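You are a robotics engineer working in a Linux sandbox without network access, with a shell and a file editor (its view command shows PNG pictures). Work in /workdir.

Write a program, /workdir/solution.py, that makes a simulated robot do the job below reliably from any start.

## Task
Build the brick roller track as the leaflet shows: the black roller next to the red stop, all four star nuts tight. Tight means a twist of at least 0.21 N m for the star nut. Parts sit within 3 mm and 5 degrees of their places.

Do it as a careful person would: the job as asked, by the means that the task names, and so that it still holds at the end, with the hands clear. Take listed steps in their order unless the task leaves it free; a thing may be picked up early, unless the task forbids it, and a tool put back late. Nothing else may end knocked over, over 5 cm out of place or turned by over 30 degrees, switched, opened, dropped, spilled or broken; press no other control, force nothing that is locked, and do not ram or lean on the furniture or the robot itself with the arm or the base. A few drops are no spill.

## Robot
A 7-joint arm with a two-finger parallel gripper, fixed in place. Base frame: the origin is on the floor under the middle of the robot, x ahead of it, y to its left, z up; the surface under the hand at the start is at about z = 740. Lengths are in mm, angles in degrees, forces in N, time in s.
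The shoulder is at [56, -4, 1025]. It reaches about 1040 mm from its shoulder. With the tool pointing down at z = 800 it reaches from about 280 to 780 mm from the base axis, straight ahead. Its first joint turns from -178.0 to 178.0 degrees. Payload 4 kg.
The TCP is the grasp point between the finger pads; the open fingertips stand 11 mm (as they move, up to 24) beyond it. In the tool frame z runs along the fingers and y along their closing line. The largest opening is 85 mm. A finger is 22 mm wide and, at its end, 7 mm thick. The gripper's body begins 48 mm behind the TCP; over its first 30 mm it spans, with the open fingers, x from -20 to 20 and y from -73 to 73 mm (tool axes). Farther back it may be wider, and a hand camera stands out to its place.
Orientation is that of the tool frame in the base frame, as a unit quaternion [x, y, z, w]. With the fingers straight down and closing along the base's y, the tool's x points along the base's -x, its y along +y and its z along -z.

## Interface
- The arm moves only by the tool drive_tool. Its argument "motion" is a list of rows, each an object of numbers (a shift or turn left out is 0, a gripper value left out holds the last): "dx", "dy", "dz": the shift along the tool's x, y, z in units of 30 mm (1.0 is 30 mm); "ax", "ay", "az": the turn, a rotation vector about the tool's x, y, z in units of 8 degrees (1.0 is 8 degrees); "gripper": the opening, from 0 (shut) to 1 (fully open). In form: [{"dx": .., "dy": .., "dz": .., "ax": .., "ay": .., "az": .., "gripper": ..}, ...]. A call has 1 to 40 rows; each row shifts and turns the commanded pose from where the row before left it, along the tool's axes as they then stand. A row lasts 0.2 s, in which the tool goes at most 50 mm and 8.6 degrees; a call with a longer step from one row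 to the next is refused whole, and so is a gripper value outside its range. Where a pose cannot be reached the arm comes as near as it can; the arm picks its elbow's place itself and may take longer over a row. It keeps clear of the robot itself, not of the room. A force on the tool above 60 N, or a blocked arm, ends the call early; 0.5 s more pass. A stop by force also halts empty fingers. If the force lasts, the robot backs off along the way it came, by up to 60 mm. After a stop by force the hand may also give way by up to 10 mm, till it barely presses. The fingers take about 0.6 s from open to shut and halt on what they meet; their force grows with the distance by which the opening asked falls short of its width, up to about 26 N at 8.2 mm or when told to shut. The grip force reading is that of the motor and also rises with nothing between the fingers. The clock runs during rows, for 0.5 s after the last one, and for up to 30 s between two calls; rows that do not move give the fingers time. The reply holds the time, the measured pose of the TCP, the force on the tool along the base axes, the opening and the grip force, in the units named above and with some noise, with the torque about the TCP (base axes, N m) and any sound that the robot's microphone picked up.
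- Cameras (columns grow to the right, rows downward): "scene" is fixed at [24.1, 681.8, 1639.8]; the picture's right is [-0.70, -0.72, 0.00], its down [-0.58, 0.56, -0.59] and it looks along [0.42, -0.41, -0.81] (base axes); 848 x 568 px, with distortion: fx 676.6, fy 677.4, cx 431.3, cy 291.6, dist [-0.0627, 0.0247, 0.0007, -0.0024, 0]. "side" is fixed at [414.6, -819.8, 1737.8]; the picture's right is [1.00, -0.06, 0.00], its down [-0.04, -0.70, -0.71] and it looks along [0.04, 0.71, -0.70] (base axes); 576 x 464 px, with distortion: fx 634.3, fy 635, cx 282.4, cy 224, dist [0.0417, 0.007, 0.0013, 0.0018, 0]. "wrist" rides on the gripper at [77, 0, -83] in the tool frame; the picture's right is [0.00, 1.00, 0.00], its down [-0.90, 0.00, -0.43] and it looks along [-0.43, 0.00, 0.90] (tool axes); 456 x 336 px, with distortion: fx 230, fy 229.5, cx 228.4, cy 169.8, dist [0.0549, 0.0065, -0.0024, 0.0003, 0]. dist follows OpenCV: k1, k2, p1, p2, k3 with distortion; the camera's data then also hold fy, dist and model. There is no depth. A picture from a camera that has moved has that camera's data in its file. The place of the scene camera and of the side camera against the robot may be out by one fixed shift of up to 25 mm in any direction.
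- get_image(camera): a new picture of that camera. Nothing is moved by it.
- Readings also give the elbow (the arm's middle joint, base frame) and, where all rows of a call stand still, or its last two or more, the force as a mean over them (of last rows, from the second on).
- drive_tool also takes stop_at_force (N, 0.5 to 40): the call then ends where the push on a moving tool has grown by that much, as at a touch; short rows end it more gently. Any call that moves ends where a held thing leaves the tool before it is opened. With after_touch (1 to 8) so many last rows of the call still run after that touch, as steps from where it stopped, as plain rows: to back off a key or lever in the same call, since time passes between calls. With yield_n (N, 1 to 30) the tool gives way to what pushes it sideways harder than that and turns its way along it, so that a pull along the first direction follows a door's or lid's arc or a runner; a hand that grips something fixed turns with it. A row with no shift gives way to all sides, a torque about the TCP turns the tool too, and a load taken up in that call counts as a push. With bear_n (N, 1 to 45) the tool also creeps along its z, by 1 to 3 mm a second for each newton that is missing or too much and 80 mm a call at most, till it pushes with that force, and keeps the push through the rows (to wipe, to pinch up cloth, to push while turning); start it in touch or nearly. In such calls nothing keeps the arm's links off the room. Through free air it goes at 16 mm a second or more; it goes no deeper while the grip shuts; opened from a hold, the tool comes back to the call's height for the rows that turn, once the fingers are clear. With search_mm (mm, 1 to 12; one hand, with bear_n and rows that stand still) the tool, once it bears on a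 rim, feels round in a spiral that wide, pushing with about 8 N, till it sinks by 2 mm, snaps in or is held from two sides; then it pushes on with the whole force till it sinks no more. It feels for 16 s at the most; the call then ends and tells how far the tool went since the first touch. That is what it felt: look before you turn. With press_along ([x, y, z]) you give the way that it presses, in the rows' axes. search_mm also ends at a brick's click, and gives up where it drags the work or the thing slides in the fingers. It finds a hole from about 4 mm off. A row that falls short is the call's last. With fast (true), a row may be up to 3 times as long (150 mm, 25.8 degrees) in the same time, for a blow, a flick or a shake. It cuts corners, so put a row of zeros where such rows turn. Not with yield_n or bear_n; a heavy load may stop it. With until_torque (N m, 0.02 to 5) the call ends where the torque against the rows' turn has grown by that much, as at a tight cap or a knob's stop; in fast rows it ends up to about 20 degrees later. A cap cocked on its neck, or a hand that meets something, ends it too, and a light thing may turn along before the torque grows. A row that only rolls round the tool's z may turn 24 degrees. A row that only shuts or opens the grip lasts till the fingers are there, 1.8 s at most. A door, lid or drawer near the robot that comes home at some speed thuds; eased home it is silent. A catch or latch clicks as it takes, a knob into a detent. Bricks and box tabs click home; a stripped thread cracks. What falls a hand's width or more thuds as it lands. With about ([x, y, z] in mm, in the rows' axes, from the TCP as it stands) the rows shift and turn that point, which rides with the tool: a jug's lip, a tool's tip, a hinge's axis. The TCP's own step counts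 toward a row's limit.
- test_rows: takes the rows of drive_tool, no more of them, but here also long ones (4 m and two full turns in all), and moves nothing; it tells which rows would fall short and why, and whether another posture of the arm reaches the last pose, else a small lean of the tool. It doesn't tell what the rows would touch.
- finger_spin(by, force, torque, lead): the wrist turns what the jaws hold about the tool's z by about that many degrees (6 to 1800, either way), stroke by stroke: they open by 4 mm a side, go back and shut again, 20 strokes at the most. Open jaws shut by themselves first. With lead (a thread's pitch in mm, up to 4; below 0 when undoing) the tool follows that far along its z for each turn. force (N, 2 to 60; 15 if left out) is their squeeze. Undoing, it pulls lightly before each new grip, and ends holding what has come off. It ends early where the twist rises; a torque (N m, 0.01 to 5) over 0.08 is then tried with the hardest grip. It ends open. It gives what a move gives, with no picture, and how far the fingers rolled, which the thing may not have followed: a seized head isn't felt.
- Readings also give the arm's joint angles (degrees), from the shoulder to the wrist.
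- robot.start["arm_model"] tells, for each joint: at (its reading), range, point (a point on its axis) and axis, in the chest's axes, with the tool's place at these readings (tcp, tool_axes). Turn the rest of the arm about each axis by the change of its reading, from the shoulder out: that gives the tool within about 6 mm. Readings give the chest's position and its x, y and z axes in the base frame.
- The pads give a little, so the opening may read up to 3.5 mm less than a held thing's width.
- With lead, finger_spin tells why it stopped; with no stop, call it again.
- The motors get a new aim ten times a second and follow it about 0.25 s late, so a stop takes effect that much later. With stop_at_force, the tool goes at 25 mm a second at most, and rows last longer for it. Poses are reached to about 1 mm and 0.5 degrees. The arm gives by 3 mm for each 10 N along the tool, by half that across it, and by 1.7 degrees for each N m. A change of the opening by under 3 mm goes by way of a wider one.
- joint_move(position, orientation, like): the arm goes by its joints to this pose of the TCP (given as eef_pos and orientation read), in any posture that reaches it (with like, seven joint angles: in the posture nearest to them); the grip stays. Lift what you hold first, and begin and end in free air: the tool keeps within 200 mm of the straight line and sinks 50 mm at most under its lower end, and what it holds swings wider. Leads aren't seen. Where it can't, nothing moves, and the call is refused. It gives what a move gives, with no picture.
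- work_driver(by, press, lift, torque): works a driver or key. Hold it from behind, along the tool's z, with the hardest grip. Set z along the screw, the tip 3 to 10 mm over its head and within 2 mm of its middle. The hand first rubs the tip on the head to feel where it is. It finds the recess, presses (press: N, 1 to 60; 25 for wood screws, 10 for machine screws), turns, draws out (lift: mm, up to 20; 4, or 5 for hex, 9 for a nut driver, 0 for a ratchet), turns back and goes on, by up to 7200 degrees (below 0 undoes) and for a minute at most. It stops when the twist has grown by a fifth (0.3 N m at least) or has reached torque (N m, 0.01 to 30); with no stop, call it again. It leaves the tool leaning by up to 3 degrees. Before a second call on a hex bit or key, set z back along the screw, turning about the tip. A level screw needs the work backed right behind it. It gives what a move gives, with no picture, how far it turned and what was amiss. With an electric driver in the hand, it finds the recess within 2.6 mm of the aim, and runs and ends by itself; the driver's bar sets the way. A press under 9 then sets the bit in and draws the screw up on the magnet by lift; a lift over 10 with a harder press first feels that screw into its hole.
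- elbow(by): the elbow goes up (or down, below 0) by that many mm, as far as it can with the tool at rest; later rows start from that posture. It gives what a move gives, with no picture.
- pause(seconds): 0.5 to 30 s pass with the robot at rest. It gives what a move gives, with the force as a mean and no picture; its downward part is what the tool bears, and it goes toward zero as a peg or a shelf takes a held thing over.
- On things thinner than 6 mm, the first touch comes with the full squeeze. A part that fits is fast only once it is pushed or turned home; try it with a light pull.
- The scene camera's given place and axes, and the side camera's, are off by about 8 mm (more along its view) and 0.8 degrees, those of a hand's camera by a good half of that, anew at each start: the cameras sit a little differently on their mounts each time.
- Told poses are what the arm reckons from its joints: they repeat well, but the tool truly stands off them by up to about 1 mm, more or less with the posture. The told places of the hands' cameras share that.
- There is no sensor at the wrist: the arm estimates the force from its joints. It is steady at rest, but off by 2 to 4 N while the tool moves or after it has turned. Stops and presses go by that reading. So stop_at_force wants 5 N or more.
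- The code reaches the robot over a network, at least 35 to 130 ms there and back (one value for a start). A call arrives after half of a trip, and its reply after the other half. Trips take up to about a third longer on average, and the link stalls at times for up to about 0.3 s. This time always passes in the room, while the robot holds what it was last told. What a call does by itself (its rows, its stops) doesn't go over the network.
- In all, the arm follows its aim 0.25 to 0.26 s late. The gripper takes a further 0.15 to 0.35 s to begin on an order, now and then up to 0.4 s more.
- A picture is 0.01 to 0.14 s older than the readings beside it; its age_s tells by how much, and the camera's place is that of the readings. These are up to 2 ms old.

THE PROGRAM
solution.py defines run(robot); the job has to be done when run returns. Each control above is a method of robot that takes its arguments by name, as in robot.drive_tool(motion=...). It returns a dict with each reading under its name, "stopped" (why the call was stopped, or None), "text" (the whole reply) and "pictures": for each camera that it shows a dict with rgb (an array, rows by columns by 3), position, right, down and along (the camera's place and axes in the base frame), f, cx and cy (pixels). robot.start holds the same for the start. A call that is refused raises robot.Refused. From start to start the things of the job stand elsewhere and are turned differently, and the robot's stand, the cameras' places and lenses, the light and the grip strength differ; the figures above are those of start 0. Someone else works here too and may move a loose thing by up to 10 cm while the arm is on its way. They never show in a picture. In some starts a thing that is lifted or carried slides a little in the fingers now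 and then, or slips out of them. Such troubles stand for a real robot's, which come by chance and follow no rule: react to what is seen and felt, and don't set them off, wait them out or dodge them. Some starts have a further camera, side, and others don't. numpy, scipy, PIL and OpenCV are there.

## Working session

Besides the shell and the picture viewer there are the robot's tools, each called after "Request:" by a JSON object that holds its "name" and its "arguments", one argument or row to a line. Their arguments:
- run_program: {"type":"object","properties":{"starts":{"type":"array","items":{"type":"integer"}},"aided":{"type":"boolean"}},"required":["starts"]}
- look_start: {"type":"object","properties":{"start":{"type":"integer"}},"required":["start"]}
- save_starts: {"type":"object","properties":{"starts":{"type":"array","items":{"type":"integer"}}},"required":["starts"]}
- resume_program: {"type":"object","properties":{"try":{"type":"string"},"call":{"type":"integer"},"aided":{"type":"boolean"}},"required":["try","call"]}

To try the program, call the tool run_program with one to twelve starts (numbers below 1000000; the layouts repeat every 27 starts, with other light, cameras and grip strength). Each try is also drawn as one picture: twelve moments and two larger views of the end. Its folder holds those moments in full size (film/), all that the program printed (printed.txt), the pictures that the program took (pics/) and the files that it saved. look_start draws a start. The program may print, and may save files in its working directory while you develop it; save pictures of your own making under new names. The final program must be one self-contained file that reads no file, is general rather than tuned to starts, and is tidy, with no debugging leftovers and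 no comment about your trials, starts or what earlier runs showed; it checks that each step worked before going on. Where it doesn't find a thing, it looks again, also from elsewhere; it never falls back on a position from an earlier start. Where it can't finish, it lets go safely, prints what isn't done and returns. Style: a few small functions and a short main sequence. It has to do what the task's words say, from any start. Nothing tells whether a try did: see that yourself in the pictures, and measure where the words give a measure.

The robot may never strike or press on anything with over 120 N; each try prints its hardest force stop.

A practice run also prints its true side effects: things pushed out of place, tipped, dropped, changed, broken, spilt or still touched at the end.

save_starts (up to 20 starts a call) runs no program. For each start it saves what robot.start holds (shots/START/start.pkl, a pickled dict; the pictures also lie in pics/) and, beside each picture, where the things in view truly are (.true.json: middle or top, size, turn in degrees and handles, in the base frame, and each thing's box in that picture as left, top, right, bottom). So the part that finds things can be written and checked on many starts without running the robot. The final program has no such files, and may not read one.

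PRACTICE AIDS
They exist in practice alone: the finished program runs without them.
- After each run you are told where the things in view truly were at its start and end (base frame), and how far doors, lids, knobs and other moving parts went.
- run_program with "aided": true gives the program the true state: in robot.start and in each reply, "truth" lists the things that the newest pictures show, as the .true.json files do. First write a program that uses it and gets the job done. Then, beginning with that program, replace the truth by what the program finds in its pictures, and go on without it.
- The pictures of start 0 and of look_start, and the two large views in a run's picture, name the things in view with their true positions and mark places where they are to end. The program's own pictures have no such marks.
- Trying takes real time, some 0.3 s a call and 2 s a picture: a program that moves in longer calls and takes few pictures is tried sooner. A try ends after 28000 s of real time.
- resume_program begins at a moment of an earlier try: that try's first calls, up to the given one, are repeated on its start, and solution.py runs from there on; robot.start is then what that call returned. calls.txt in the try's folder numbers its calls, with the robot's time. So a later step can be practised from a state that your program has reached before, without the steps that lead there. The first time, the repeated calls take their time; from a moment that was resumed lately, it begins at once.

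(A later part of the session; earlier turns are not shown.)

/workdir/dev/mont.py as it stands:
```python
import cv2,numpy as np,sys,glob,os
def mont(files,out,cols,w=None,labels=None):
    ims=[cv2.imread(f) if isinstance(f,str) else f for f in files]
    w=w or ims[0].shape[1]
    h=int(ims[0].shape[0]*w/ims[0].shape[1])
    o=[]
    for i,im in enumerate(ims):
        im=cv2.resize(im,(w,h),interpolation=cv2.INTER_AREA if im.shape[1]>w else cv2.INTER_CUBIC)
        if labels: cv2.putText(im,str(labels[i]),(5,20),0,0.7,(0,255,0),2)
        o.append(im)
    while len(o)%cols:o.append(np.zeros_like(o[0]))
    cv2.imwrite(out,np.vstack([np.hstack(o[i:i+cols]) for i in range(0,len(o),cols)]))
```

View /workdir/dev/m0.png

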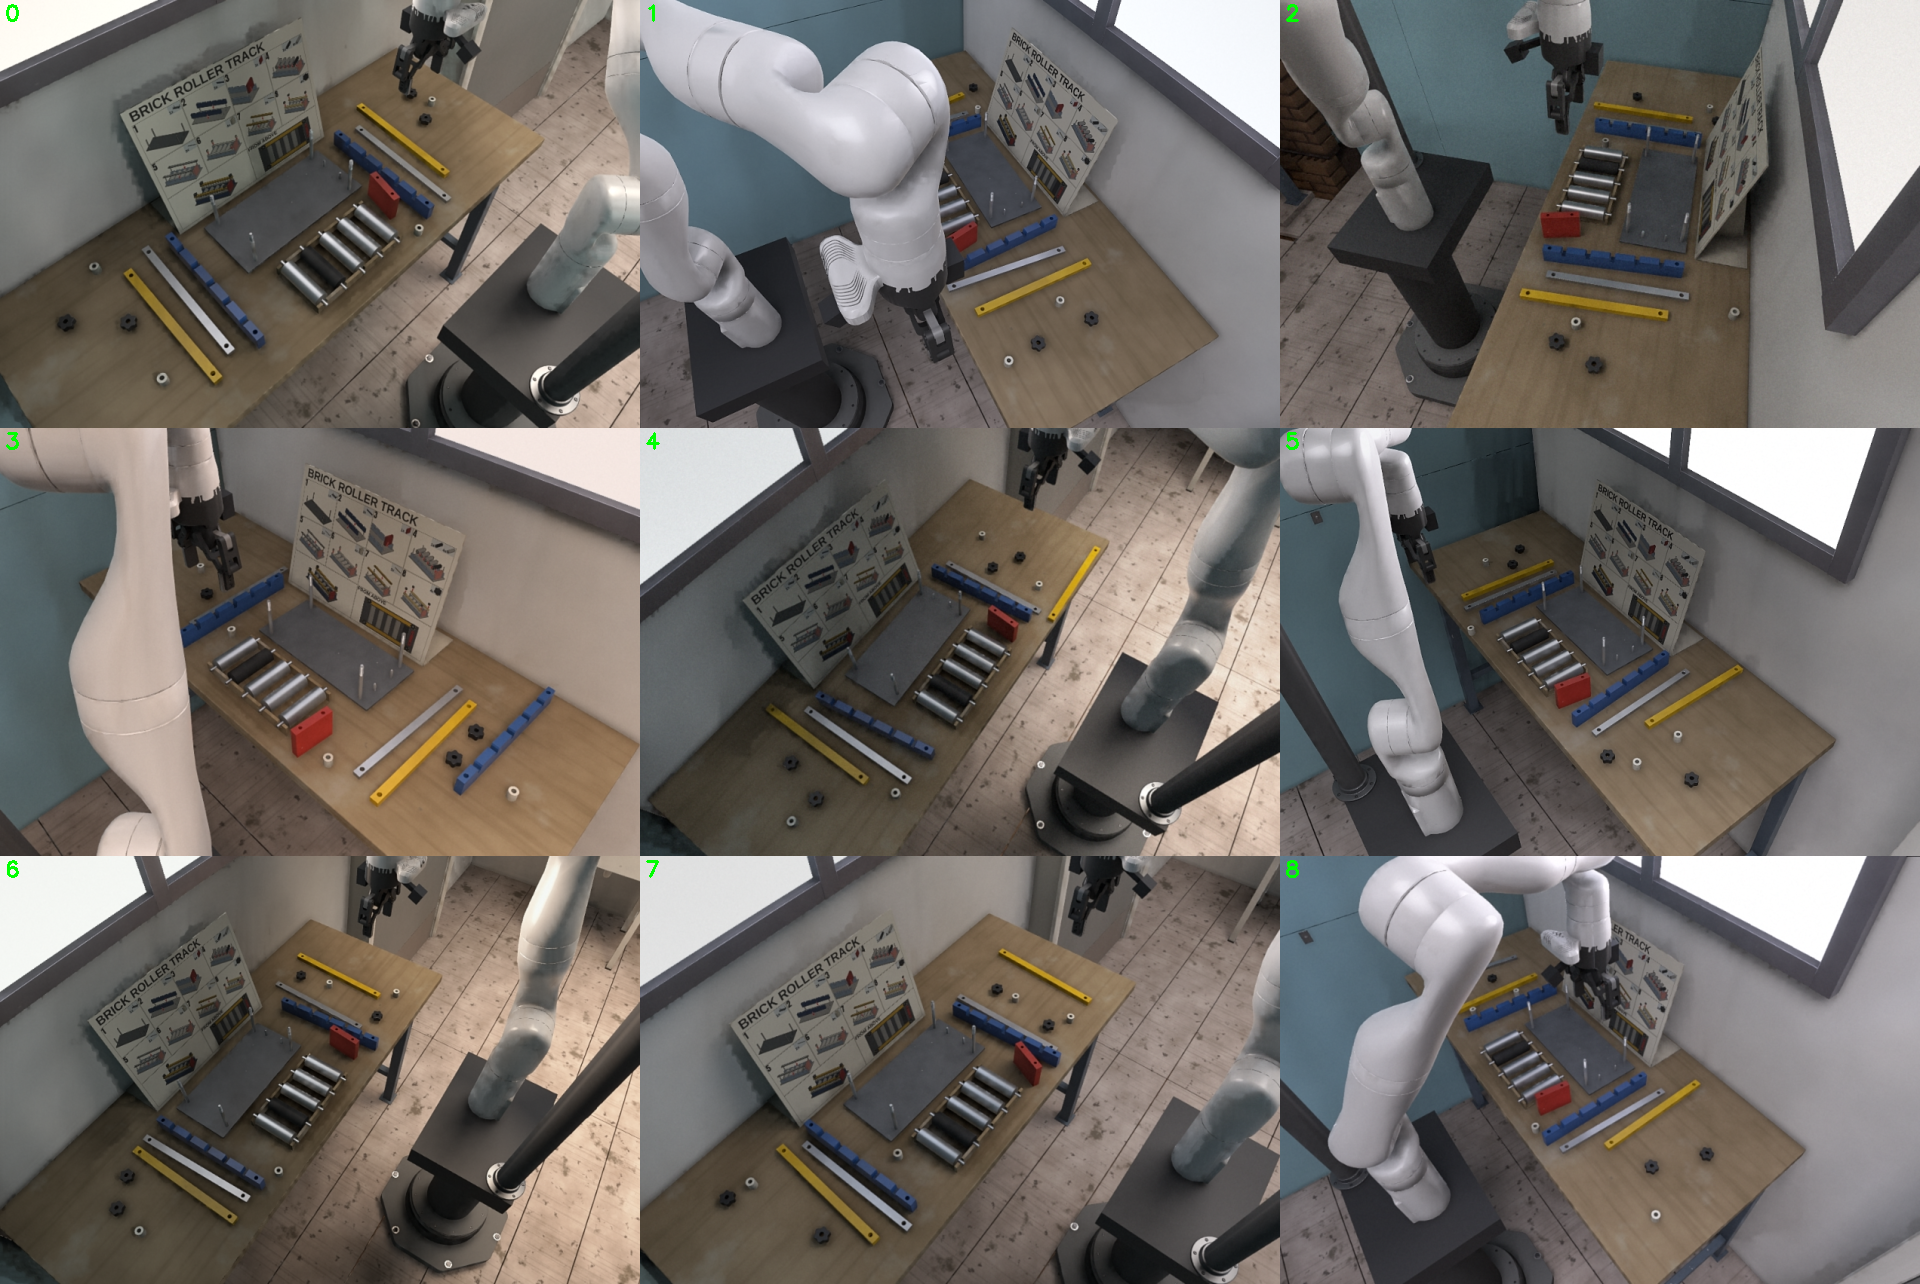

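View /workdir/dev/m1.png

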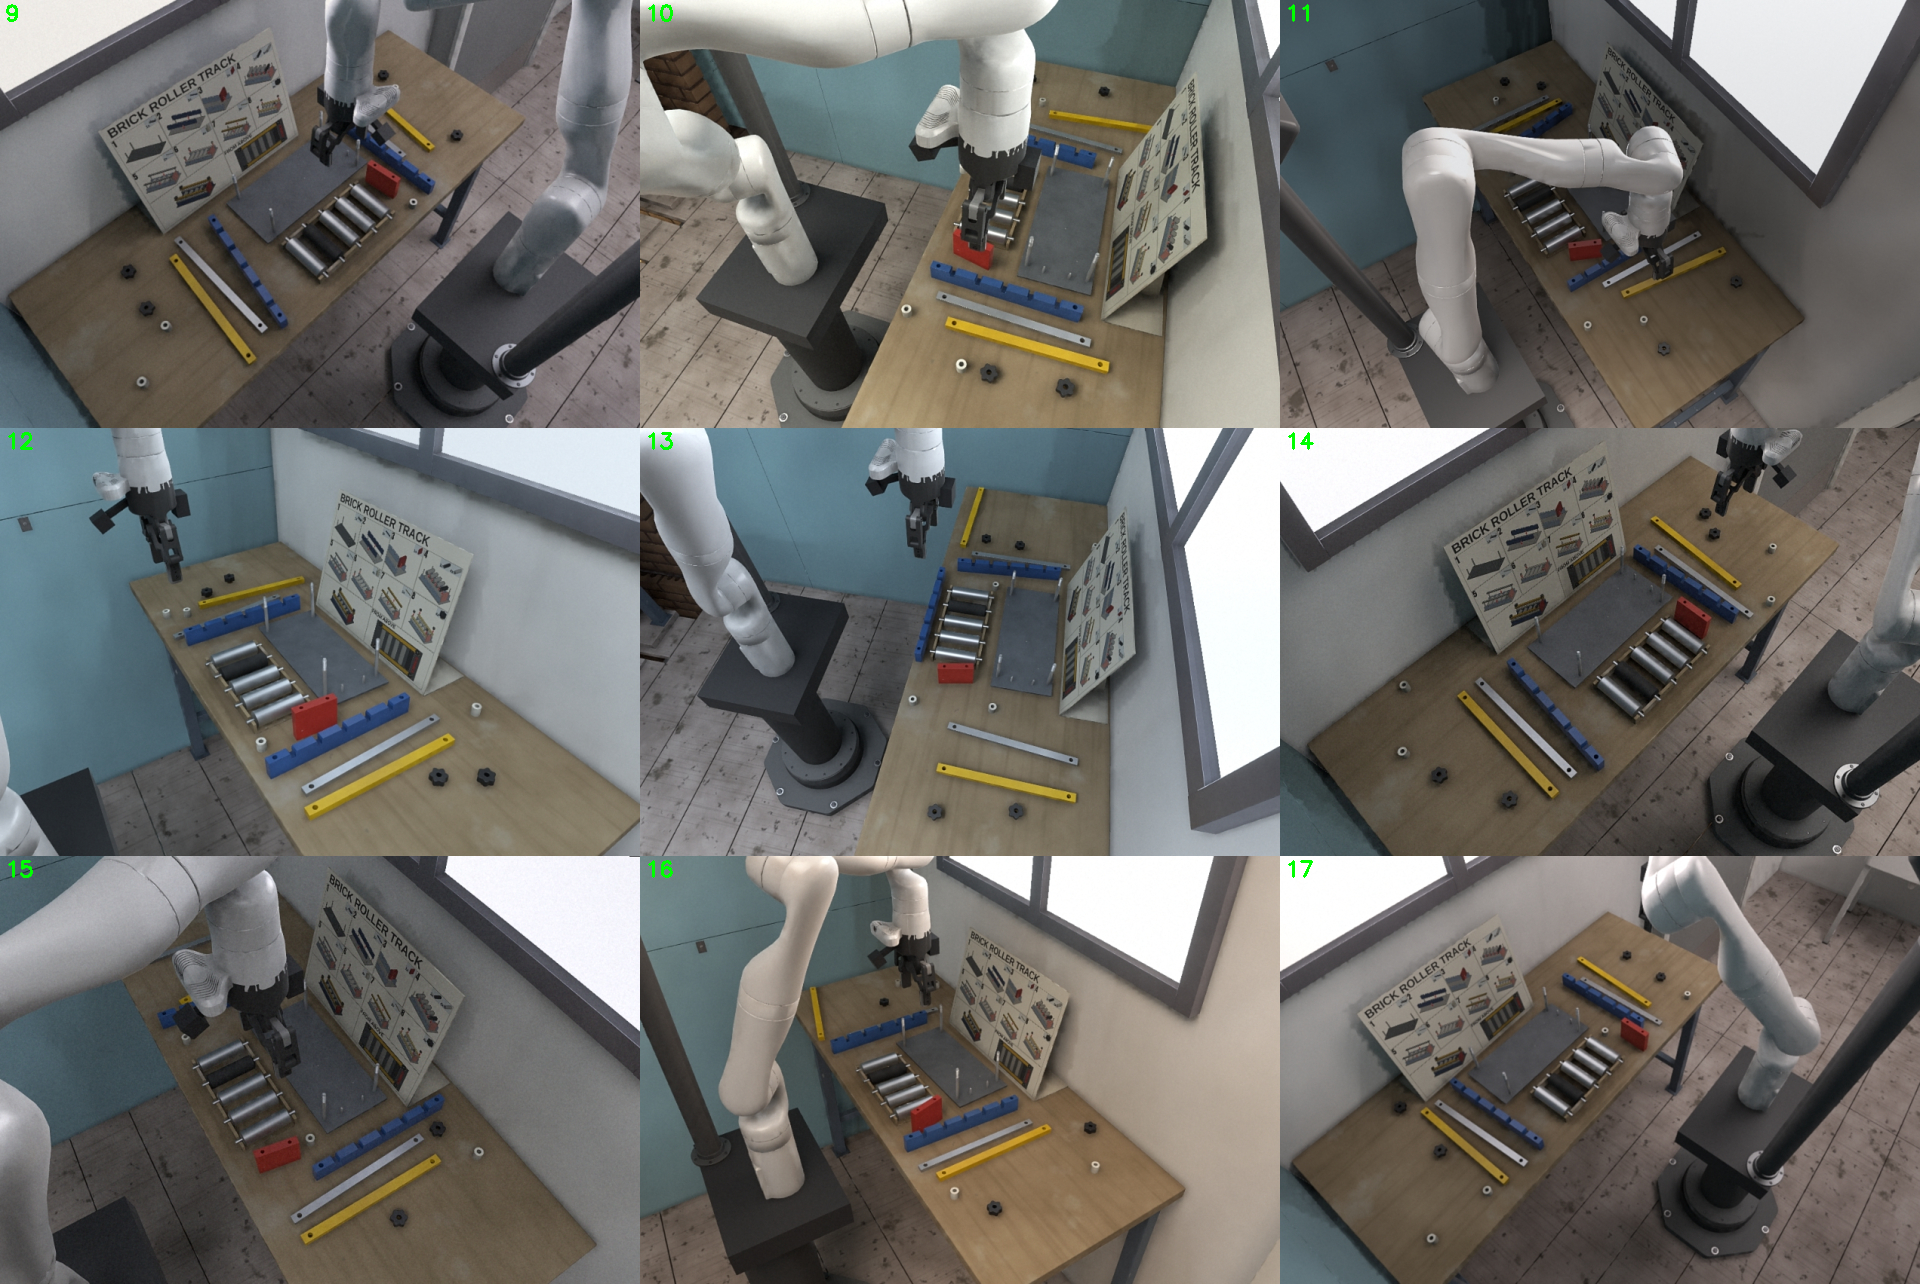

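View /workdir/dev/m2.png

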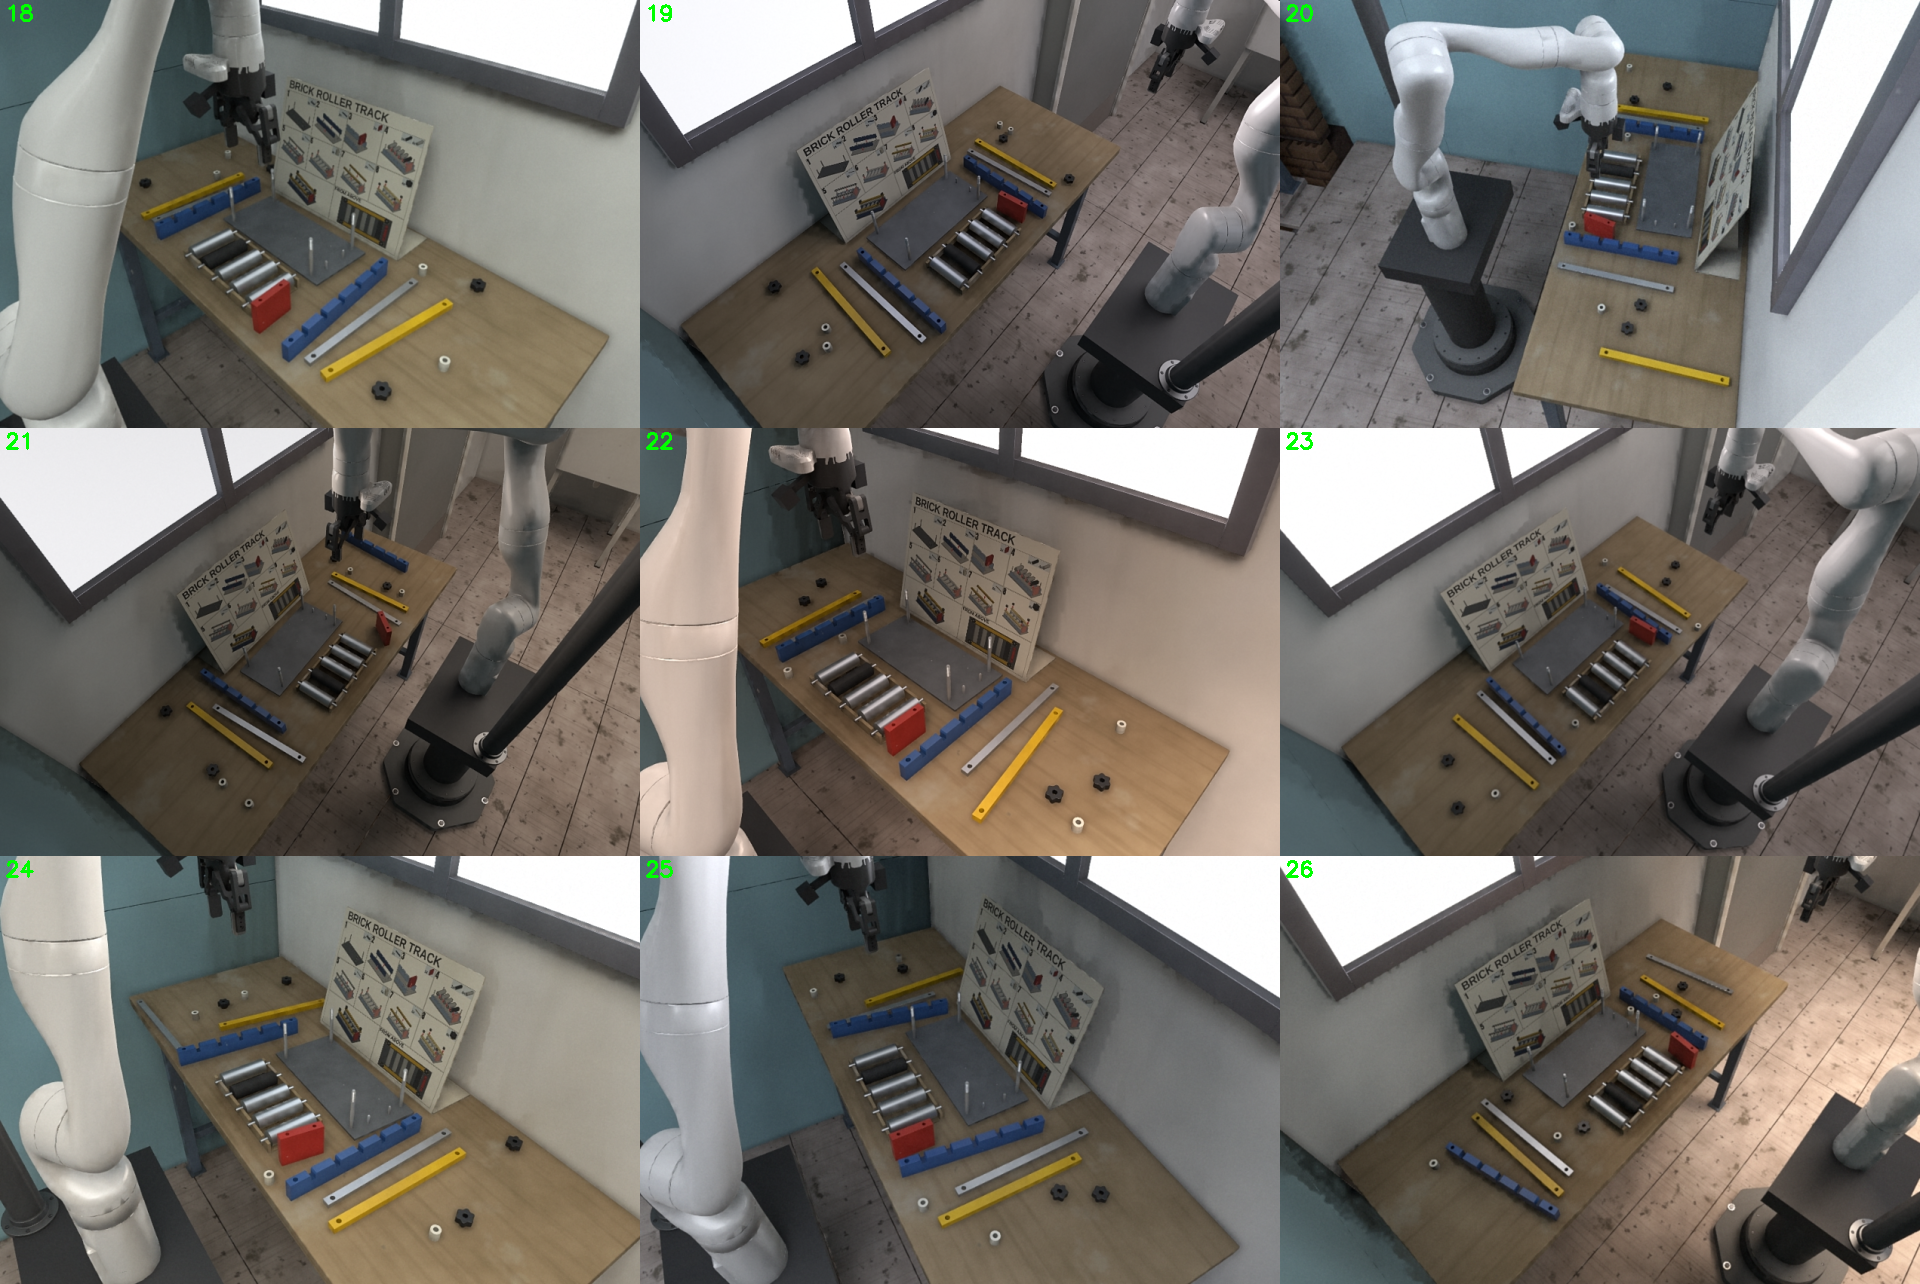

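```bash
cd /workdir; python3 -c "
import pickle,json
for i in range(27):
    th={}
    for j in (i,i+27):
      if j>39: continue
      for c in ['scene','wrist','side']:
        for t in json.load(open(f'shots/{j}/pics/000_{c}.true.json'))['things']:
            th[(t['name'],round(t['centre'][0]/20),round(t['centre'][1]/20))]=t
    print(i,'; '.join(f\"{t['name'].split()[-1][:5]} {t['centre'][0]:.0f},{t['centre'][1]:.0f},{t['yaw']:.0f}\" for t in sorted(th.values(),key=lambda t:t['name']) if 'steel' not in t['name']))
    names={(t['name'],tuple(t['size'])) for t in th.values()}
    if i==0: alln=set()
    alln|=names
print(alln)
"
python3 -c "
import cv2
im=cv2.imread('/workdir/shots/0/pics/000_scene.png')
cv2.imwrite('/workdir/dev/a.png',cv2.resize(im[10:320,150:440],None,fx=4,fy=4,interpolation=cv2.INTER_CUBIC))"
```

```text
0 rolle 405,303,-90; stop 438,91,-101; rail 519,590,0; rail 541,-90,-3; bar 545,537,-2; bar 491,-34,-3; plate 518,489,-1; plate 494,35,-2; space 719,633,-98; space 334,89,170; space 435,660,53; bed 578,250,-90
1 rolle 555,203,-90; stop 545,-12,-79; rail 664,500,8; rail 647,-186,-1; bar 635,437,-2; bar 616,-115,-6; plate 646,372,-1; plate 636,-61,2; space 581,312,-80; space 675,-244,28; space 819,428,14; bed 715,169,-91
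2 rolle 455,253,-90; stop 421,28,-75; rail 523,529,179; rail 535,-135,3; bar 553,465,0; bar 571,-80,2; plate 554,419,0; plate 552,-31,4; space 447,360,104; space 513,-185,-85; space 719,593,-7; bed 628,200,-90
3 rolle 455,353,-90; stop 418,133,-96; rail 446,742,-99; rail 551,-33,0; bar 601,566,0; bar 570,17,-3; plate 548,525,0; plate 668,-130,178; space 595,722,-144; space 406,80,81; space 499,473,160; bed 620,272,-91
4 rolle 455,203,-90; stop 448,-12,-98; rail 634,473,179; rail 362,-260,-89; bar 559,424,0; bar 544,-120,-1; plate 548,369,7; plate 554,-76,2; space 555,624,156; space 667,-263,8; space 416,461,-172; bed 622,142,-89
5 rolle 455,303,-90; stop 441,82,-99; rail 549,577,-2; rail 678,-86,-1; bar 533,530,-1; bar 568,-23,3; bar 532,531,-1; plate 547,458,0; plate 549,32,5; space 533,691,-3; space 561,-151,52; space 355,439,73; bed 624,261,-90
6 rolle 455,303,-90; stop 450,57,-96; rail 548,575,0; rail 616,-175,-3; bar 554,531,4; bar 600,-41,178; plate 545,486,2; plate 528,11,4; space 549,704,-174; space 614,-127,64; space 386,436,139; bed 625,275,-89
7 rolle 505,253,-90; stop 472,22,-112; rail 626,518,-4; rail 612,-276,-3; bar 593,470,0; bar 598,-75,0; plate 610,436,-180; plate 573,-34,3; space 564,368,170; space 623,-157,91; space 758,599,58; bed 669,186,-91
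8 rolle 405,253,-90; stop 407,41,-98; rail 498,525,0; rail 586,-130,1; bar 503,684,173; bar 499,-83,-3; plate 504,424,-2; plate 481,-36,0; space 550,484,-58; space 334,9,-83; space 403,487,49; bed 570,179,-91
9 rolle 405,253,-90; stop 421,40,-84; rail 466,522,-5; rail 555,-155,-6; bar 498,475,0; bar 591,-78,-3; plate 475,416,-9; plate 476,-34,1; space 494,614,-100; space 333,25,14; space 433,713,-170; bed 569,172,-90
10 rolle 405,353,-90; stop 401,134,-102; rail 607,666,5; rail 550,-17,1; bar 515,575,-5; bar 513,25,-1; plate 452,501,175; plate 485,70,-1; space 301,372,-60; space 321,-24,-180; space 428,694,-145; bed 572,286,-90
11 rolle 405,353,-90; stop 434,128,-115; rail 511,642,1; rail 598,-40,-8; bar 486,682,0; bar 575,23,-2; plate 518,564,10; plate 497,68,0; space 489,754,-11; space 455,-106,114; space 398,476,96; bed 577,299,-90
12 rolle 505,303,-90; stop 545,76,-95; rail 669,601,-6; rail 586,-80,-2; bar 568,527,6; bar 603,-32,1; plate 586,472,-1; plate 572,27,0; space 434,618,-162; space 440,90,146; space 481,595,-87; bed 673,272,-92
13 rolle 505,253,-90; stop 517,36,-78; rail 450,654,88; rail 671,-192,-2; bar 628,479,1; bar 673,-101,-6; plate 597,422,5; plate 412,221,91; space 568,355,-115; space 429,-43,-23; space 852,583,1; bed 678,200,-90
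14 rolle 405,303,-90; stop 417,105,-90; rail 503,582,-2; rail 551,-75,-5; bar 505,533,-1; bar 479,-17,-2; plate 478,474,-5; plate 501,30,2; space 631,739,63; space 413,-220,88; space 753,651,10; bed 569,237,-89
15 rolle 455,353,-90; stop 443,123,-100; rail 589,621,8; rail 556,-34,0; bar 577,779,178; bar 558,14,2; plate 526,546,-7; plate 635,60,0; space 600,701,128; space 517,129,141; space 409,492,104; bed 625,292,-89
16 rolle 405,203,-90; stop 411,-8,-76; rail 353,607,-104; rail 501,-170,-1; bar 532,432,-1; bar 479,-128,-1; plate 471,389,1; plate 480,-61,-3; space 752,559,91; space 358,-226,112; space 646,634,-5; bed 575,171,-87
17 rolle 455,303,-90; stop 415,61,-92; rail 548,575,0; rail 606,-89,-5; bar 543,527,4; bar 541,-39,1; plate 543,468,3; plate 574,7,0; space 429,767,57; space 496,89,-178; space 414,618,95; bed 622,265,-91
18 rolle 455,303,-90; stop 421,98,-84; rail 548,575,0; rail 545,-89,-9; bar 558,535,-3; bar 548,-25,0; plate 538,482,2; plate 526,24,6; space 736,703,173; space 561,-192,-142; space 643,620,145; bed 615,271,-89
19 rolle 505,253,-90; stop 504,44,-84; rail 621,530,-5; rail 615,-121,0; bar 582,463,-2; bar 609,-80,-177; plate 564,416,-2; plate 577,-16,-2; space 621,596,-116; space 754,-229,-92; space 584,623,179; bed 670,199,-91
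20 rolle 455,303,-90; stop 452,87,-104; rail 548,575,0; rail 673,-248,178; bar 534,536,0; bar 518,-39,-2; plate 539,489,-1; plate 517,43,-1; space 409,775,-31; space 504,-135,1; space 462,450,-56; bed 616,285,-89
21 rolle 405,253,-90; stop 366,8,-130; rail 531,532,180; rail 498,-125,0; bar 471,483,4; bar 490,-74,-5; plate 563,439,-180; plate 591,-307,-6; space 363,634,-141; space 401,-180,-9; space 449,634,-93; bed 570,201,-89
22 rolle 455,303,-90; stop 435,98,-90; rail 535,578,2; rail 550,-93,9; bar 564,532,1; bar 606,-28,3; plate 538,488,179; plate 524,41,1; space 375,431,40; space 506,-246,-24; space 532,445,-128; bed 628,250,-90
23 rolle 455,253,-90; stop 476,20,-84; rail 535,552,4; rail 558,-142,-2; bar 547,472,0; bar 543,-66,3; plate 543,435,-1; plate 548,-23,-2; space 428,360,-6; space 365,-121,33; space 447,619,-81; bed 623,184,-90
24 rolle 405,253,-90; stop 392,38,-100; rail 593,502,173; rail 498,-125,0; bar 319,618,92; bar 517,-74,2; plate 455,420,175; plate 473,-29,1; space 570,630,55; space 313,18,-86; space 413,602,171; bed 578,177,-92
25 rolle 405,303,-90; stop 381,86,-91; rail 604,579,-177; rail 507,-84,-1; bar 486,526,0; bar 561,-41,0; plate 488,470,-9; plate 485,28,-7; space 617,731,114; space 345,-38,-139; space 346,679,-75; bed 578,250,-90
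26 rolle 555,253,-90; stop 527,45,-98; rail 648,525,0; rail 651,-122,-2; bar 666,480,1; bar 704,-238,7; plate 616,593,11; plate 648,-25,0; space 762,668,33; space 734,7,109; space 602,433,-170; bed 728,200,-90
{('keeper bar', (300.0, 16.0, 10.0)), ('brake roller', (32.0, 134.0, 32.0)), ('spacer', (18.0, 18.0, 20.0)), ('track bed', (330.0, 150.0, 103.0)), ('steel roller', (32.0, 134.0, 32.0)), ('guide rail', (300.0, 18.0, 14.0)), ('end stop', (16.0, 84.0, 70.0)), ('slotted side plate', (300.0, 16.0, 40.0))}
```

View /workdir/dev/a.png

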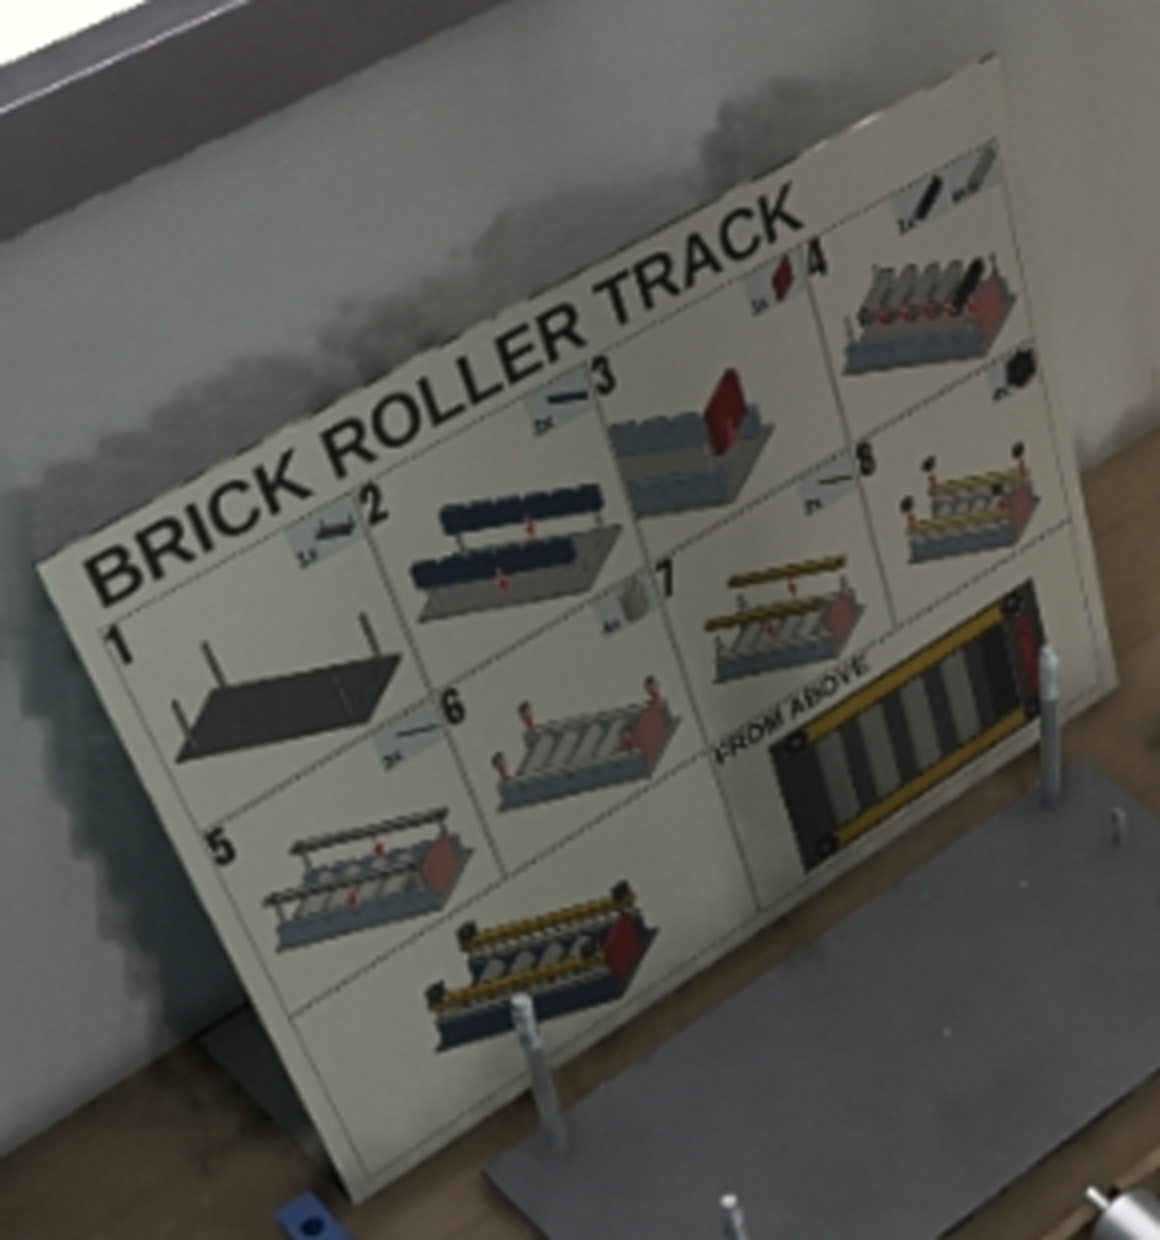

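```bash
cd /workdir; cat > solution.py <<'E'
import numpy as np, pickle, os, sys, time
from scipy.spatial.transform import Rotation as Rot

def down(yaw=0, pitch=0):
    return Rot.from_euler('z',yaw,degrees=True)*Rot.from_euler('y',pitch,degrees=True)*Rot.from_quat([0,1,0,0])

def run(robot):
    print(os.getcwd(), sys.version, [a for a in dir(robot) if not a.startswith('_')])
    st={'r':robot.start}
    print(robot.start.get('truth'))
    def go(p,R,**kw):
        r=st['r']; p0=np.array(r['eef_pos']); R0=Rot.from_quat(r['orientation'])
        p=np.array(p,float); rv=(R0.inv()*R).as_rotvec(degrees=True)
        n=int(max(1,np.ceil(np.linalg.norm(p-p0)/45),np.ceil(np.linalg.norm(rv)/8)))
        rows=[]
        for i in range(n):
            Ri=R0*Rot.from_rotvec(rv*i/n,degrees=True)
            d=Ri.inv().apply((p-p0)/n)/30; a=rv/n/8
            rows.append(dict(dx=d[0],dy=d[1],dz=d[2],ax=a[0],ay=a[1],az=a[2]))
        t=time.time()
        r=robot.drive_tool(motion=rows,**kw); st['r']=r
        print('GO',p,'->',r['eef_pos'],(R.inv()*Rot.from_quat(r['orientation'])).as_rotvec(degrees=True).round(2),r['time'],r['joint angles'],r['wrist_force'],r['stopped'],list(r.get('pictures',{})),round(time.time()-t,2))
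        return r
    def pic(c='wrist'):
        t=time.time()
        r=robot.get_image(camera=c); print('PIC',round(time.time()-t,2), r['time'] if 'time' in r else None, r['pictures'][c]['position'])
        return r
    r=go([450,250,1000],down(0)); print(r['text']); r=pic(); print(r['text'], list(r))
    go([540,330,930],down(0,-35)); pic()
    go([540,170,930],down(0,-35)); pic()
    go([560,250,900],down(0,-20)); pic()
    go([560,130,880],down(0,0)); pic()
    go([560,370,880],down(0,0)); pic()
    go([405,250,880],down(0,0)); pic()
    go([405,250,850],down(90,0)); pic()
    go([438,91,860],down(0,0)); pic()
    go([494,35,860],down(90,0)); pic()
    go([560,-190,800],down(0,0)); pic()
    pic('scene'); r=pic('side')
    print(r.get('truth'))
E
```

```text
(no output)
```

Request:
{"name": "run_program", "arguments": {
  "starts": [0],
  "aided": true
}}

```text
start 0: the program ran to its end; ended at 23 s after 24 calls; force stops 0; side effects: none; picture: runs/004_start0/film.png
truly, at the start (base frame, mm): track bed middle [578.0, 250.0, 791.0], turned -90.0 degrees; slotted side plate middle [518.0, 489.0, 760.0], turned -1.0 degrees; keeper bar middle [545.0, 537.0, 745.0], turned -2.0 degrees; guide rail middle [519.0, 590.0, 747.0], turned 0.0 degrees; slotted side plate middle [494.0, 35.0, 760.0], turned -2.0 degrees; keeper bar middle [491.0, -34.0, 745.0], turned -3.0 degrees; guide rail middle [541.0, -90.0, 747.0], turned -3.0 degrees; steel roller middle [405.0, 251.0, 759.0], turned -90.0 degrees; steel roller middle [405.0, 199.0, 759.0], turned -90.0 degrees; steel roller middle [405.0, 147.0, 759.0], turned -90.0 degrees; steel roller middle [405.0, 354.0, 759.0], turned -90.0 degrees; brake roller middle [405.0, 303.0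, 759.0], turned -90.0 degrees; end stop middle [438.0, 91.0, 775.0], turned -101.0 degrees; spacer middle [719.0, 633.0, 750.0], turned -98.0 degrees; spacer middle [334.0, 89.0, 750.0], turned 170.0 degrees; spacer middle [435.0, 660.0, 750.0], turned 53.0 degrees
truly, at the end (base frame, mm): track bed middle [578.0, 250.0, 791.0], turned -90.0 degrees; slotted side plate middle [518.0, 489.0, 760.0], turned -1.0 degrees; keeper bar middle [545.0, 537.0, 745.0], turned -2.0 degrees; guide rail middle [519.0, 590.0, 747.0], turned 0.0 degrees; slotted side plate middle [494.0, 35.0, 760.0], turned -2.0 degrees; keeper bar middle [491.0, -34.0, 745.0], turned -3.0 degrees; guide rail middle [541.0, -90.0, 747.0], turned -3.0 degrees; steel roller middle [405.0, 251.0, 759.0], turned -90.0 degrees; steel roller middle [405.0, 199.0, 759.0], turned -90.0 degrees; steel roller middle [405.0, 147.0, 759.0], turned -90.0 degrees; steel roller middle [405.0, 354.0, 759.0], turned -90.0 degrees; brake roller middle [405.0, 303.0, 759.0], turned -90.0 degrees; end stop middle [438.0, 91.0, 775.0], turned -101.0 degrees; spacer middle [719.0, 633.0, 750.0], turned -98.0 degrees; spacer middle [334.0, 89.0, 750.0], turned 170.0 degrees; spacer middle [435.0, 660.0, 750.0], turned 53.0 degrees
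  800.] -> [559.9, -189.6, 800.0] [0.   0.   0.11] 23.1 [-54.8, 84.4, -95.2, 84.8, 85.0, 95.7, 149.4] [1.5, -2.6, -0.5] None [] 0.78
PIC 0.63 None [ 482.9 -189.2  884.6]
PIC 0.71 None [  24.1  681.8 1639.8]
PIC 0.59 None [ 414.6 -819.8 1737.8]
[{'name': 'track bed', 'centre': [578.0, 250.0, 791.0], 'size': [330.0, 150.0, 103.0], 'yaw': -90.0, 'tilt': 0, 'foot_top_z': [740.0, 843.0]}, {'name': 'slotted side plate', 'centre': [518.0, 489.0, 760.0], 'size': [300.0, 16.0, 40.0], 'yaw': -1.0, 'tilt': 0, 'foot_top_z': [740.0, 780.0]}, {'name': 'keeper bar', 'centre': [545.0, 537.0, 745.0], 'size': [300.0, 16.0, 10.0], 'yaw': -2.0, 'tilt': 0, 'foot_top_z': [740.0, 750.0]}, {'name': 'guide rail', 'centre': [519.0, 590.0, 747.0], 'size': [300.0, 18.0, 14.0], 'yaw': 0.0, 'tilt': 0, 'foot_top_z': [740.0, 754.0]}, {'name': 'slotted side plate', 'centre': [494.0, 35.0, 760.0], 'size': [300.0, 16.0, 40.0], 'yaw': -2.0, 'tilt': 0, 'foot_top_z': [740.0, 780.0]}, {'name': 'keeper bar', 'centre': [491.0, -34.0, 745.0], 'size': [300.0, 16.0, 10.0], 'yaw': -3.0, 'tilt': 0, 'foot_top_z': [740.0, 750.0]}, {'name': 'guide rail', 'centre': [541.0, -90.0, 747.0], 'size': [300.0, 18.0, 14.0], 'yaw': -3.0, 'tilt': 0, 'foot_top_z': [740.0, 754.0]}, {'name': 'steel roller', 'centre': [405.0, 251.0, 759.0], 'size': [32.0, 134.0, 32.0], 'yaw': -90.0, 'tilt': 9, 'foot_top_z': [741.0, 777.0]}, {'name': 'steel roller', 'centre': [405.0, 199.0, 759.0], 'size': [32.0, 134.0, 32.0], 'yaw': -90.0, 'tilt': 9, 'foot_top_z': [741.0, 777.0]}, {'name': 'steel roller', 'centre': [405.0, 147.0, 759.0], 'size': [32.0, 134.0, 32.0], 'yaw': -90.0, 'tilt': 9, 'foot_top_z': [741.0, 777.0]}, {'name': 'steel roller', 'centre': [405.0, 354.0, 759.0], 'size': [32.0, 134.0, 32.0], 'yaw': -90.0, 'tilt': 9, 'foot_top_z': [741.0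, 777.0]}, {'name': 'brake roller', 'centre': [405.0, 303.0, 759.0], 'size': [32.0, 134.0, 32.0], 'yaw': -90.0, 'tilt': 9, 'foot_top_z': [741.0, 777.0]}, {'name': 'end stop', 'centre': [438.0, 91.0, 775.0], 'size': [16.0, 84.0, 70.0], 'yaw': -101.0, 'tilt': 0, 'foot_top_z': [740.0, 810.0]}, {'name': 'spacer', 'centre': [719.0, 633.0, 750.0], 'size': [18.0, 18.0, 20.0], 'yaw': -98.0, 'tilt': 0, 'foot_top_z': [740.0, 760.0]}, {'name': 'spacer', 'centre': [334.0, 89.0, 750.0], 'size': [18.0, 18.0, 20.0], 'yaw': 170.0, 'tilt': 0, 'foot_top_z': [740.0, 760.0]}, {'name': 'spacer', 'centre': [435.0, 660.0, 750.0], 'size': [18.0, 18.0, 20.0], 'yaw': 53.0, 'tilt': 0, 'foot_top_z': [740.0, 760.0]}]
```

```bash
cd /workdir; ls -R runs/004_start0 | head -70; cut -c1-400 runs/004_start0/printed.txt; cat runs/004_start0/calls.txt | cut -c1-200 | head; python3 -c "
import sys,glob;sys.path.insert(0,'dev')
from mont import *
f=sorted(glob.glob('runs/004_start0/pics/*wrist.png'));print(f)
mont(f[2:6],'dev/a.png',2,912);mont(f[6:12],'dev/b.png',2,912)"
```

```text
runs/004_start0:
calls.txt
film
film.png
pics
printed.txt
solution.py

runs/004_start0/film:
00_0s.png
01_6s.png
02_6s.png
03_11s.png
04_11s.png
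05_17s.png
06_17s.png
07_23s.png
08_23s.png
09_23s.png
10_23s.png
11_23s.png

runs/004_start0/pics:
000_scene.json
000_scene.png
000_side.json
000_side.png
000_wrist.json
000_wrist.png
002_wrist.json
002_wrist.png
004_wrist.json
004_wrist.png
006_wrist.json
006_wrist.png
009_wrist.json
009_wrist.png
011_wrist.json
011_wrist.png
013_wrist.json
013_wrist.png
015_wrist.json
015_wrist.png
018_wrist.json
018_wrist.png
021_wrist.json
021_wrist.png
023_wrist.json
023_wrist.png
026_wrist.json
026_wrist.png
027_scene.json
027_scene.png
028_side.json
028_side.png
/workdir/runs/004_start0 3.13.15 (main, Aug  5 2026, 12:25:43) [GCC 15.3.0] ['Refused', 'start']
[{'name': 'track bed', 'centre': [578.0, 250.0, 791.0], 'size': [330.0, 150.0, 103.0], 'yaw': -90.0, 'tilt': 0, 'foot_top_z': [740.0, 843.0]}, {'name': 'slotted side plate', 'centre': [518.0, 489.0, 760.0], 'size': [300.0, 16.0, 40.0], 'yaw': -1.0, 'tilt': 0, 'foot_top_z': [740.0, 780.0]}, {'name': 'keeper bar', 'centre': [545.0, 537.0, 745.0], 'size': [300.0, 16.0, 10.0], 'yaw': -2.0, 'tilt': 0, 
GO [ 450.  250. 1000.] -> [449.3, 251.4, 999.9] [0.34 0.11 0.  ] 1.8 [-7.2, 47.6, -82.3, 83.9, 47.0, 88.7, 106.9] [0.5, -1.6, 0.7] None [] 0.6
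time: 1.8
eef_pos: [449.3, 251.4, 999.9]
orientation: [0.0, 1.0, -0.003, -0.001]
wrist_force: [0.5, -1.6, 0.7]
ft_torque: [0.45, 0.01, 0.01]
width: 85.2
grasp_force: 0.1
joint angles: [-7.2, 47.6, -82.3, 83.9, 47.0, 88.7, 106.9]
elbow: [362.9, -49.0, 1313.1]
joints allow a turn about the tool's z of: [320.0, -80.0]
chest position: [0.1, 0.0, 1024.7]
chest axes: [[1.0, 0.0, 0.0], [0.0, 1.0, 0.0], [0.0, 0.0, 1.0]]
PIC 0.41 None [ 372.4  251.4 1084.5]
taken ['stopped', 'text', 'taken', 'truth', 'pictures']
GO [540. 330. 930.] -> [540.3, 328.8, 930.9] [-0.08 -0.17  0.51] 3.5 [10.2, 46.4, -62.9, 99.7, 84.4, 67.8, 75.1] [-1.8, -3.0, 0.8] None [] 0.48
PIC 0.34 None [429.3 330.  955.9]
GO [540. 170. 930.] -> [541.3, 169.9, 930.3] [-0.25 -0.17 -0.4 ] 4.9 [-17.6, 38.9, -69.3, 118.0, 88.2, 54.7, 79.2] [1.9, -2.6, -1.2] None [] 0.46
PIC 0.31 None [430.5 169.  955.3]
GO [560. 250. 900.] -> [560.0, 251.3, 899.6] [ 0.11  0.19 -0.02] 6.0 [-4.6, 50.9, -67.7, 94.8, 70.9, 65.9, 97.3] [0.3, -1.8, -0.6] None [] 0.34
PIC 0.67 None [459.2 251.8 953. ]
GO [560. 130. 880.] -> [560.3, 129.3, 880.2] [-0.34  0.    0.  ] 7.2 [-20.1, 58.6, -72.6, 84.7, 56.1, 77.8, 124.0] [0.4, -1.2, 1.0] None [] 0.41
PIC 0.33 None [483.1 128.8 964.4]
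GO [560. 370. 880.] -> [560.5, 370.4, 877.9] [ 0.46 -0.11  0.23] 9.1 [14.7, 65.3, -66.2, 56.7, 56.7, 86.0, 115.0] [0.6, -3.3, -0.7] None [] 0.57
PIC 0.38 None [482.2 371.7 962. ]
GO [405. 250. 880.] -> [404.8, 248.8, 880.2] [-0.23 -0.23  0.11] 10.9 [-6.8, 51.2, -75.0, 103.6, 53.5, 69.7, 95.1] [1.7, -1.6, 1.5] None [] 0.56
PIC 0.32 None [327.2 249.3 964.5]
GO [405. 250. 850.] -> [405.1, 249.8, 850.4] [-0.49 -0.   -0.16] 14.1 [-7.4, 66.3, -87.2, 104.7, 67.1, 81.5, 175.2] [0.1, -2.7, -0.5] None [] 1.07
PIC 0.39 None [405.8 173.2 934.9]
GO [438.  91. 860.] -> [438.8, 91.7, 860.3] [ 0.   -0.34  0.  ] 17.1 [-31.9, 53.7, -78.8, 111.6, 58.4, 68.5, 110.0] [0.4, -3.3, 0.4] None [] 0.88
PIC 0.63 None [361.   92.  943.9]
GO [494.  35. 860.] -> [481.8, 46.3, 859.0] [-0.08  0.08 18.23] 20.5 [-29.7, 91.7, -118.0, 105.0, 83.9, 117.6, 175.4] [0.0, -3.0, -1.0] None [] 1.05
PIC 0.39 None [457.7 -26.2 943.9]
GO [ 560. -190.  800.] -> [559.9, -189.6, 800.0] [0.   0.   0.11] 23.1 [-54.8, 84.4, -95.2, 84.8, 85.0, 95.7, 149.4] [1.5, -2.6, -0.5] None [] 0.78
PIC 0.63 None [ 482.9 -189.2  884.6]
PIC 0.71 None [  24.1  681.8 1639.8]
PIC 0.59 None [ 414.6 -819.8 1737.8]
[{'name': 'track bed', 'centre': [578.0, 250.0, 791.0], 'size': [330.0, 150.0, 103.0], 'yaw': -90.0, 'tilt': 0, 'foot_top_z': [740.0, 843.0]}, {'name': 'slotted side plate', 'centre': [518.0, 489.0, 760.0], 'size': [300.0, 16.0, 40.0], 'yaw': -1.0, 'tilt': 0, 'foot_top_z': [740.0, 780.0]}, {'name': 'keeper bar', 'centre': [545.0, 537.0, 745.0], 'size': [300.0, 16.0, 10.0], 'yaw': -2.0, 'tilt': 0, 
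1 1.8 s drive_tool
2 1.9 s get_image
3 3.5 s drive_tool
4 3.5 s get_image
5 4.9 s drive_tool
6 5.0 s get_image
7 6.0 s drive_tool
8 6.1 s get_image
9 7.2 s drive_tool
10 7.3 s get_image
['runs/004_start0/pics/000_wrist.png', 'runs/004_start0/pics/002_wrist.png', 'runs/004_start0/pics/004_wrist.png', 'runs/004_start0/pics/006_wrist.png', 'runs/004_start0/pics/009_wrist.png', 'runs/004_start0/pics/011_wrist.png', 'runs/004_start0/pics/013_wrist.png', 'runs/004_start0/pics/015_wrist.png', 'runs/004_start0/pics/018_wrist.png', 'runs/004_start0/pics/021_wrist.png', 'runs/004_start0/pics/023_wrist.png', 'runs/004_start0/pics/026_wrist.png']
```

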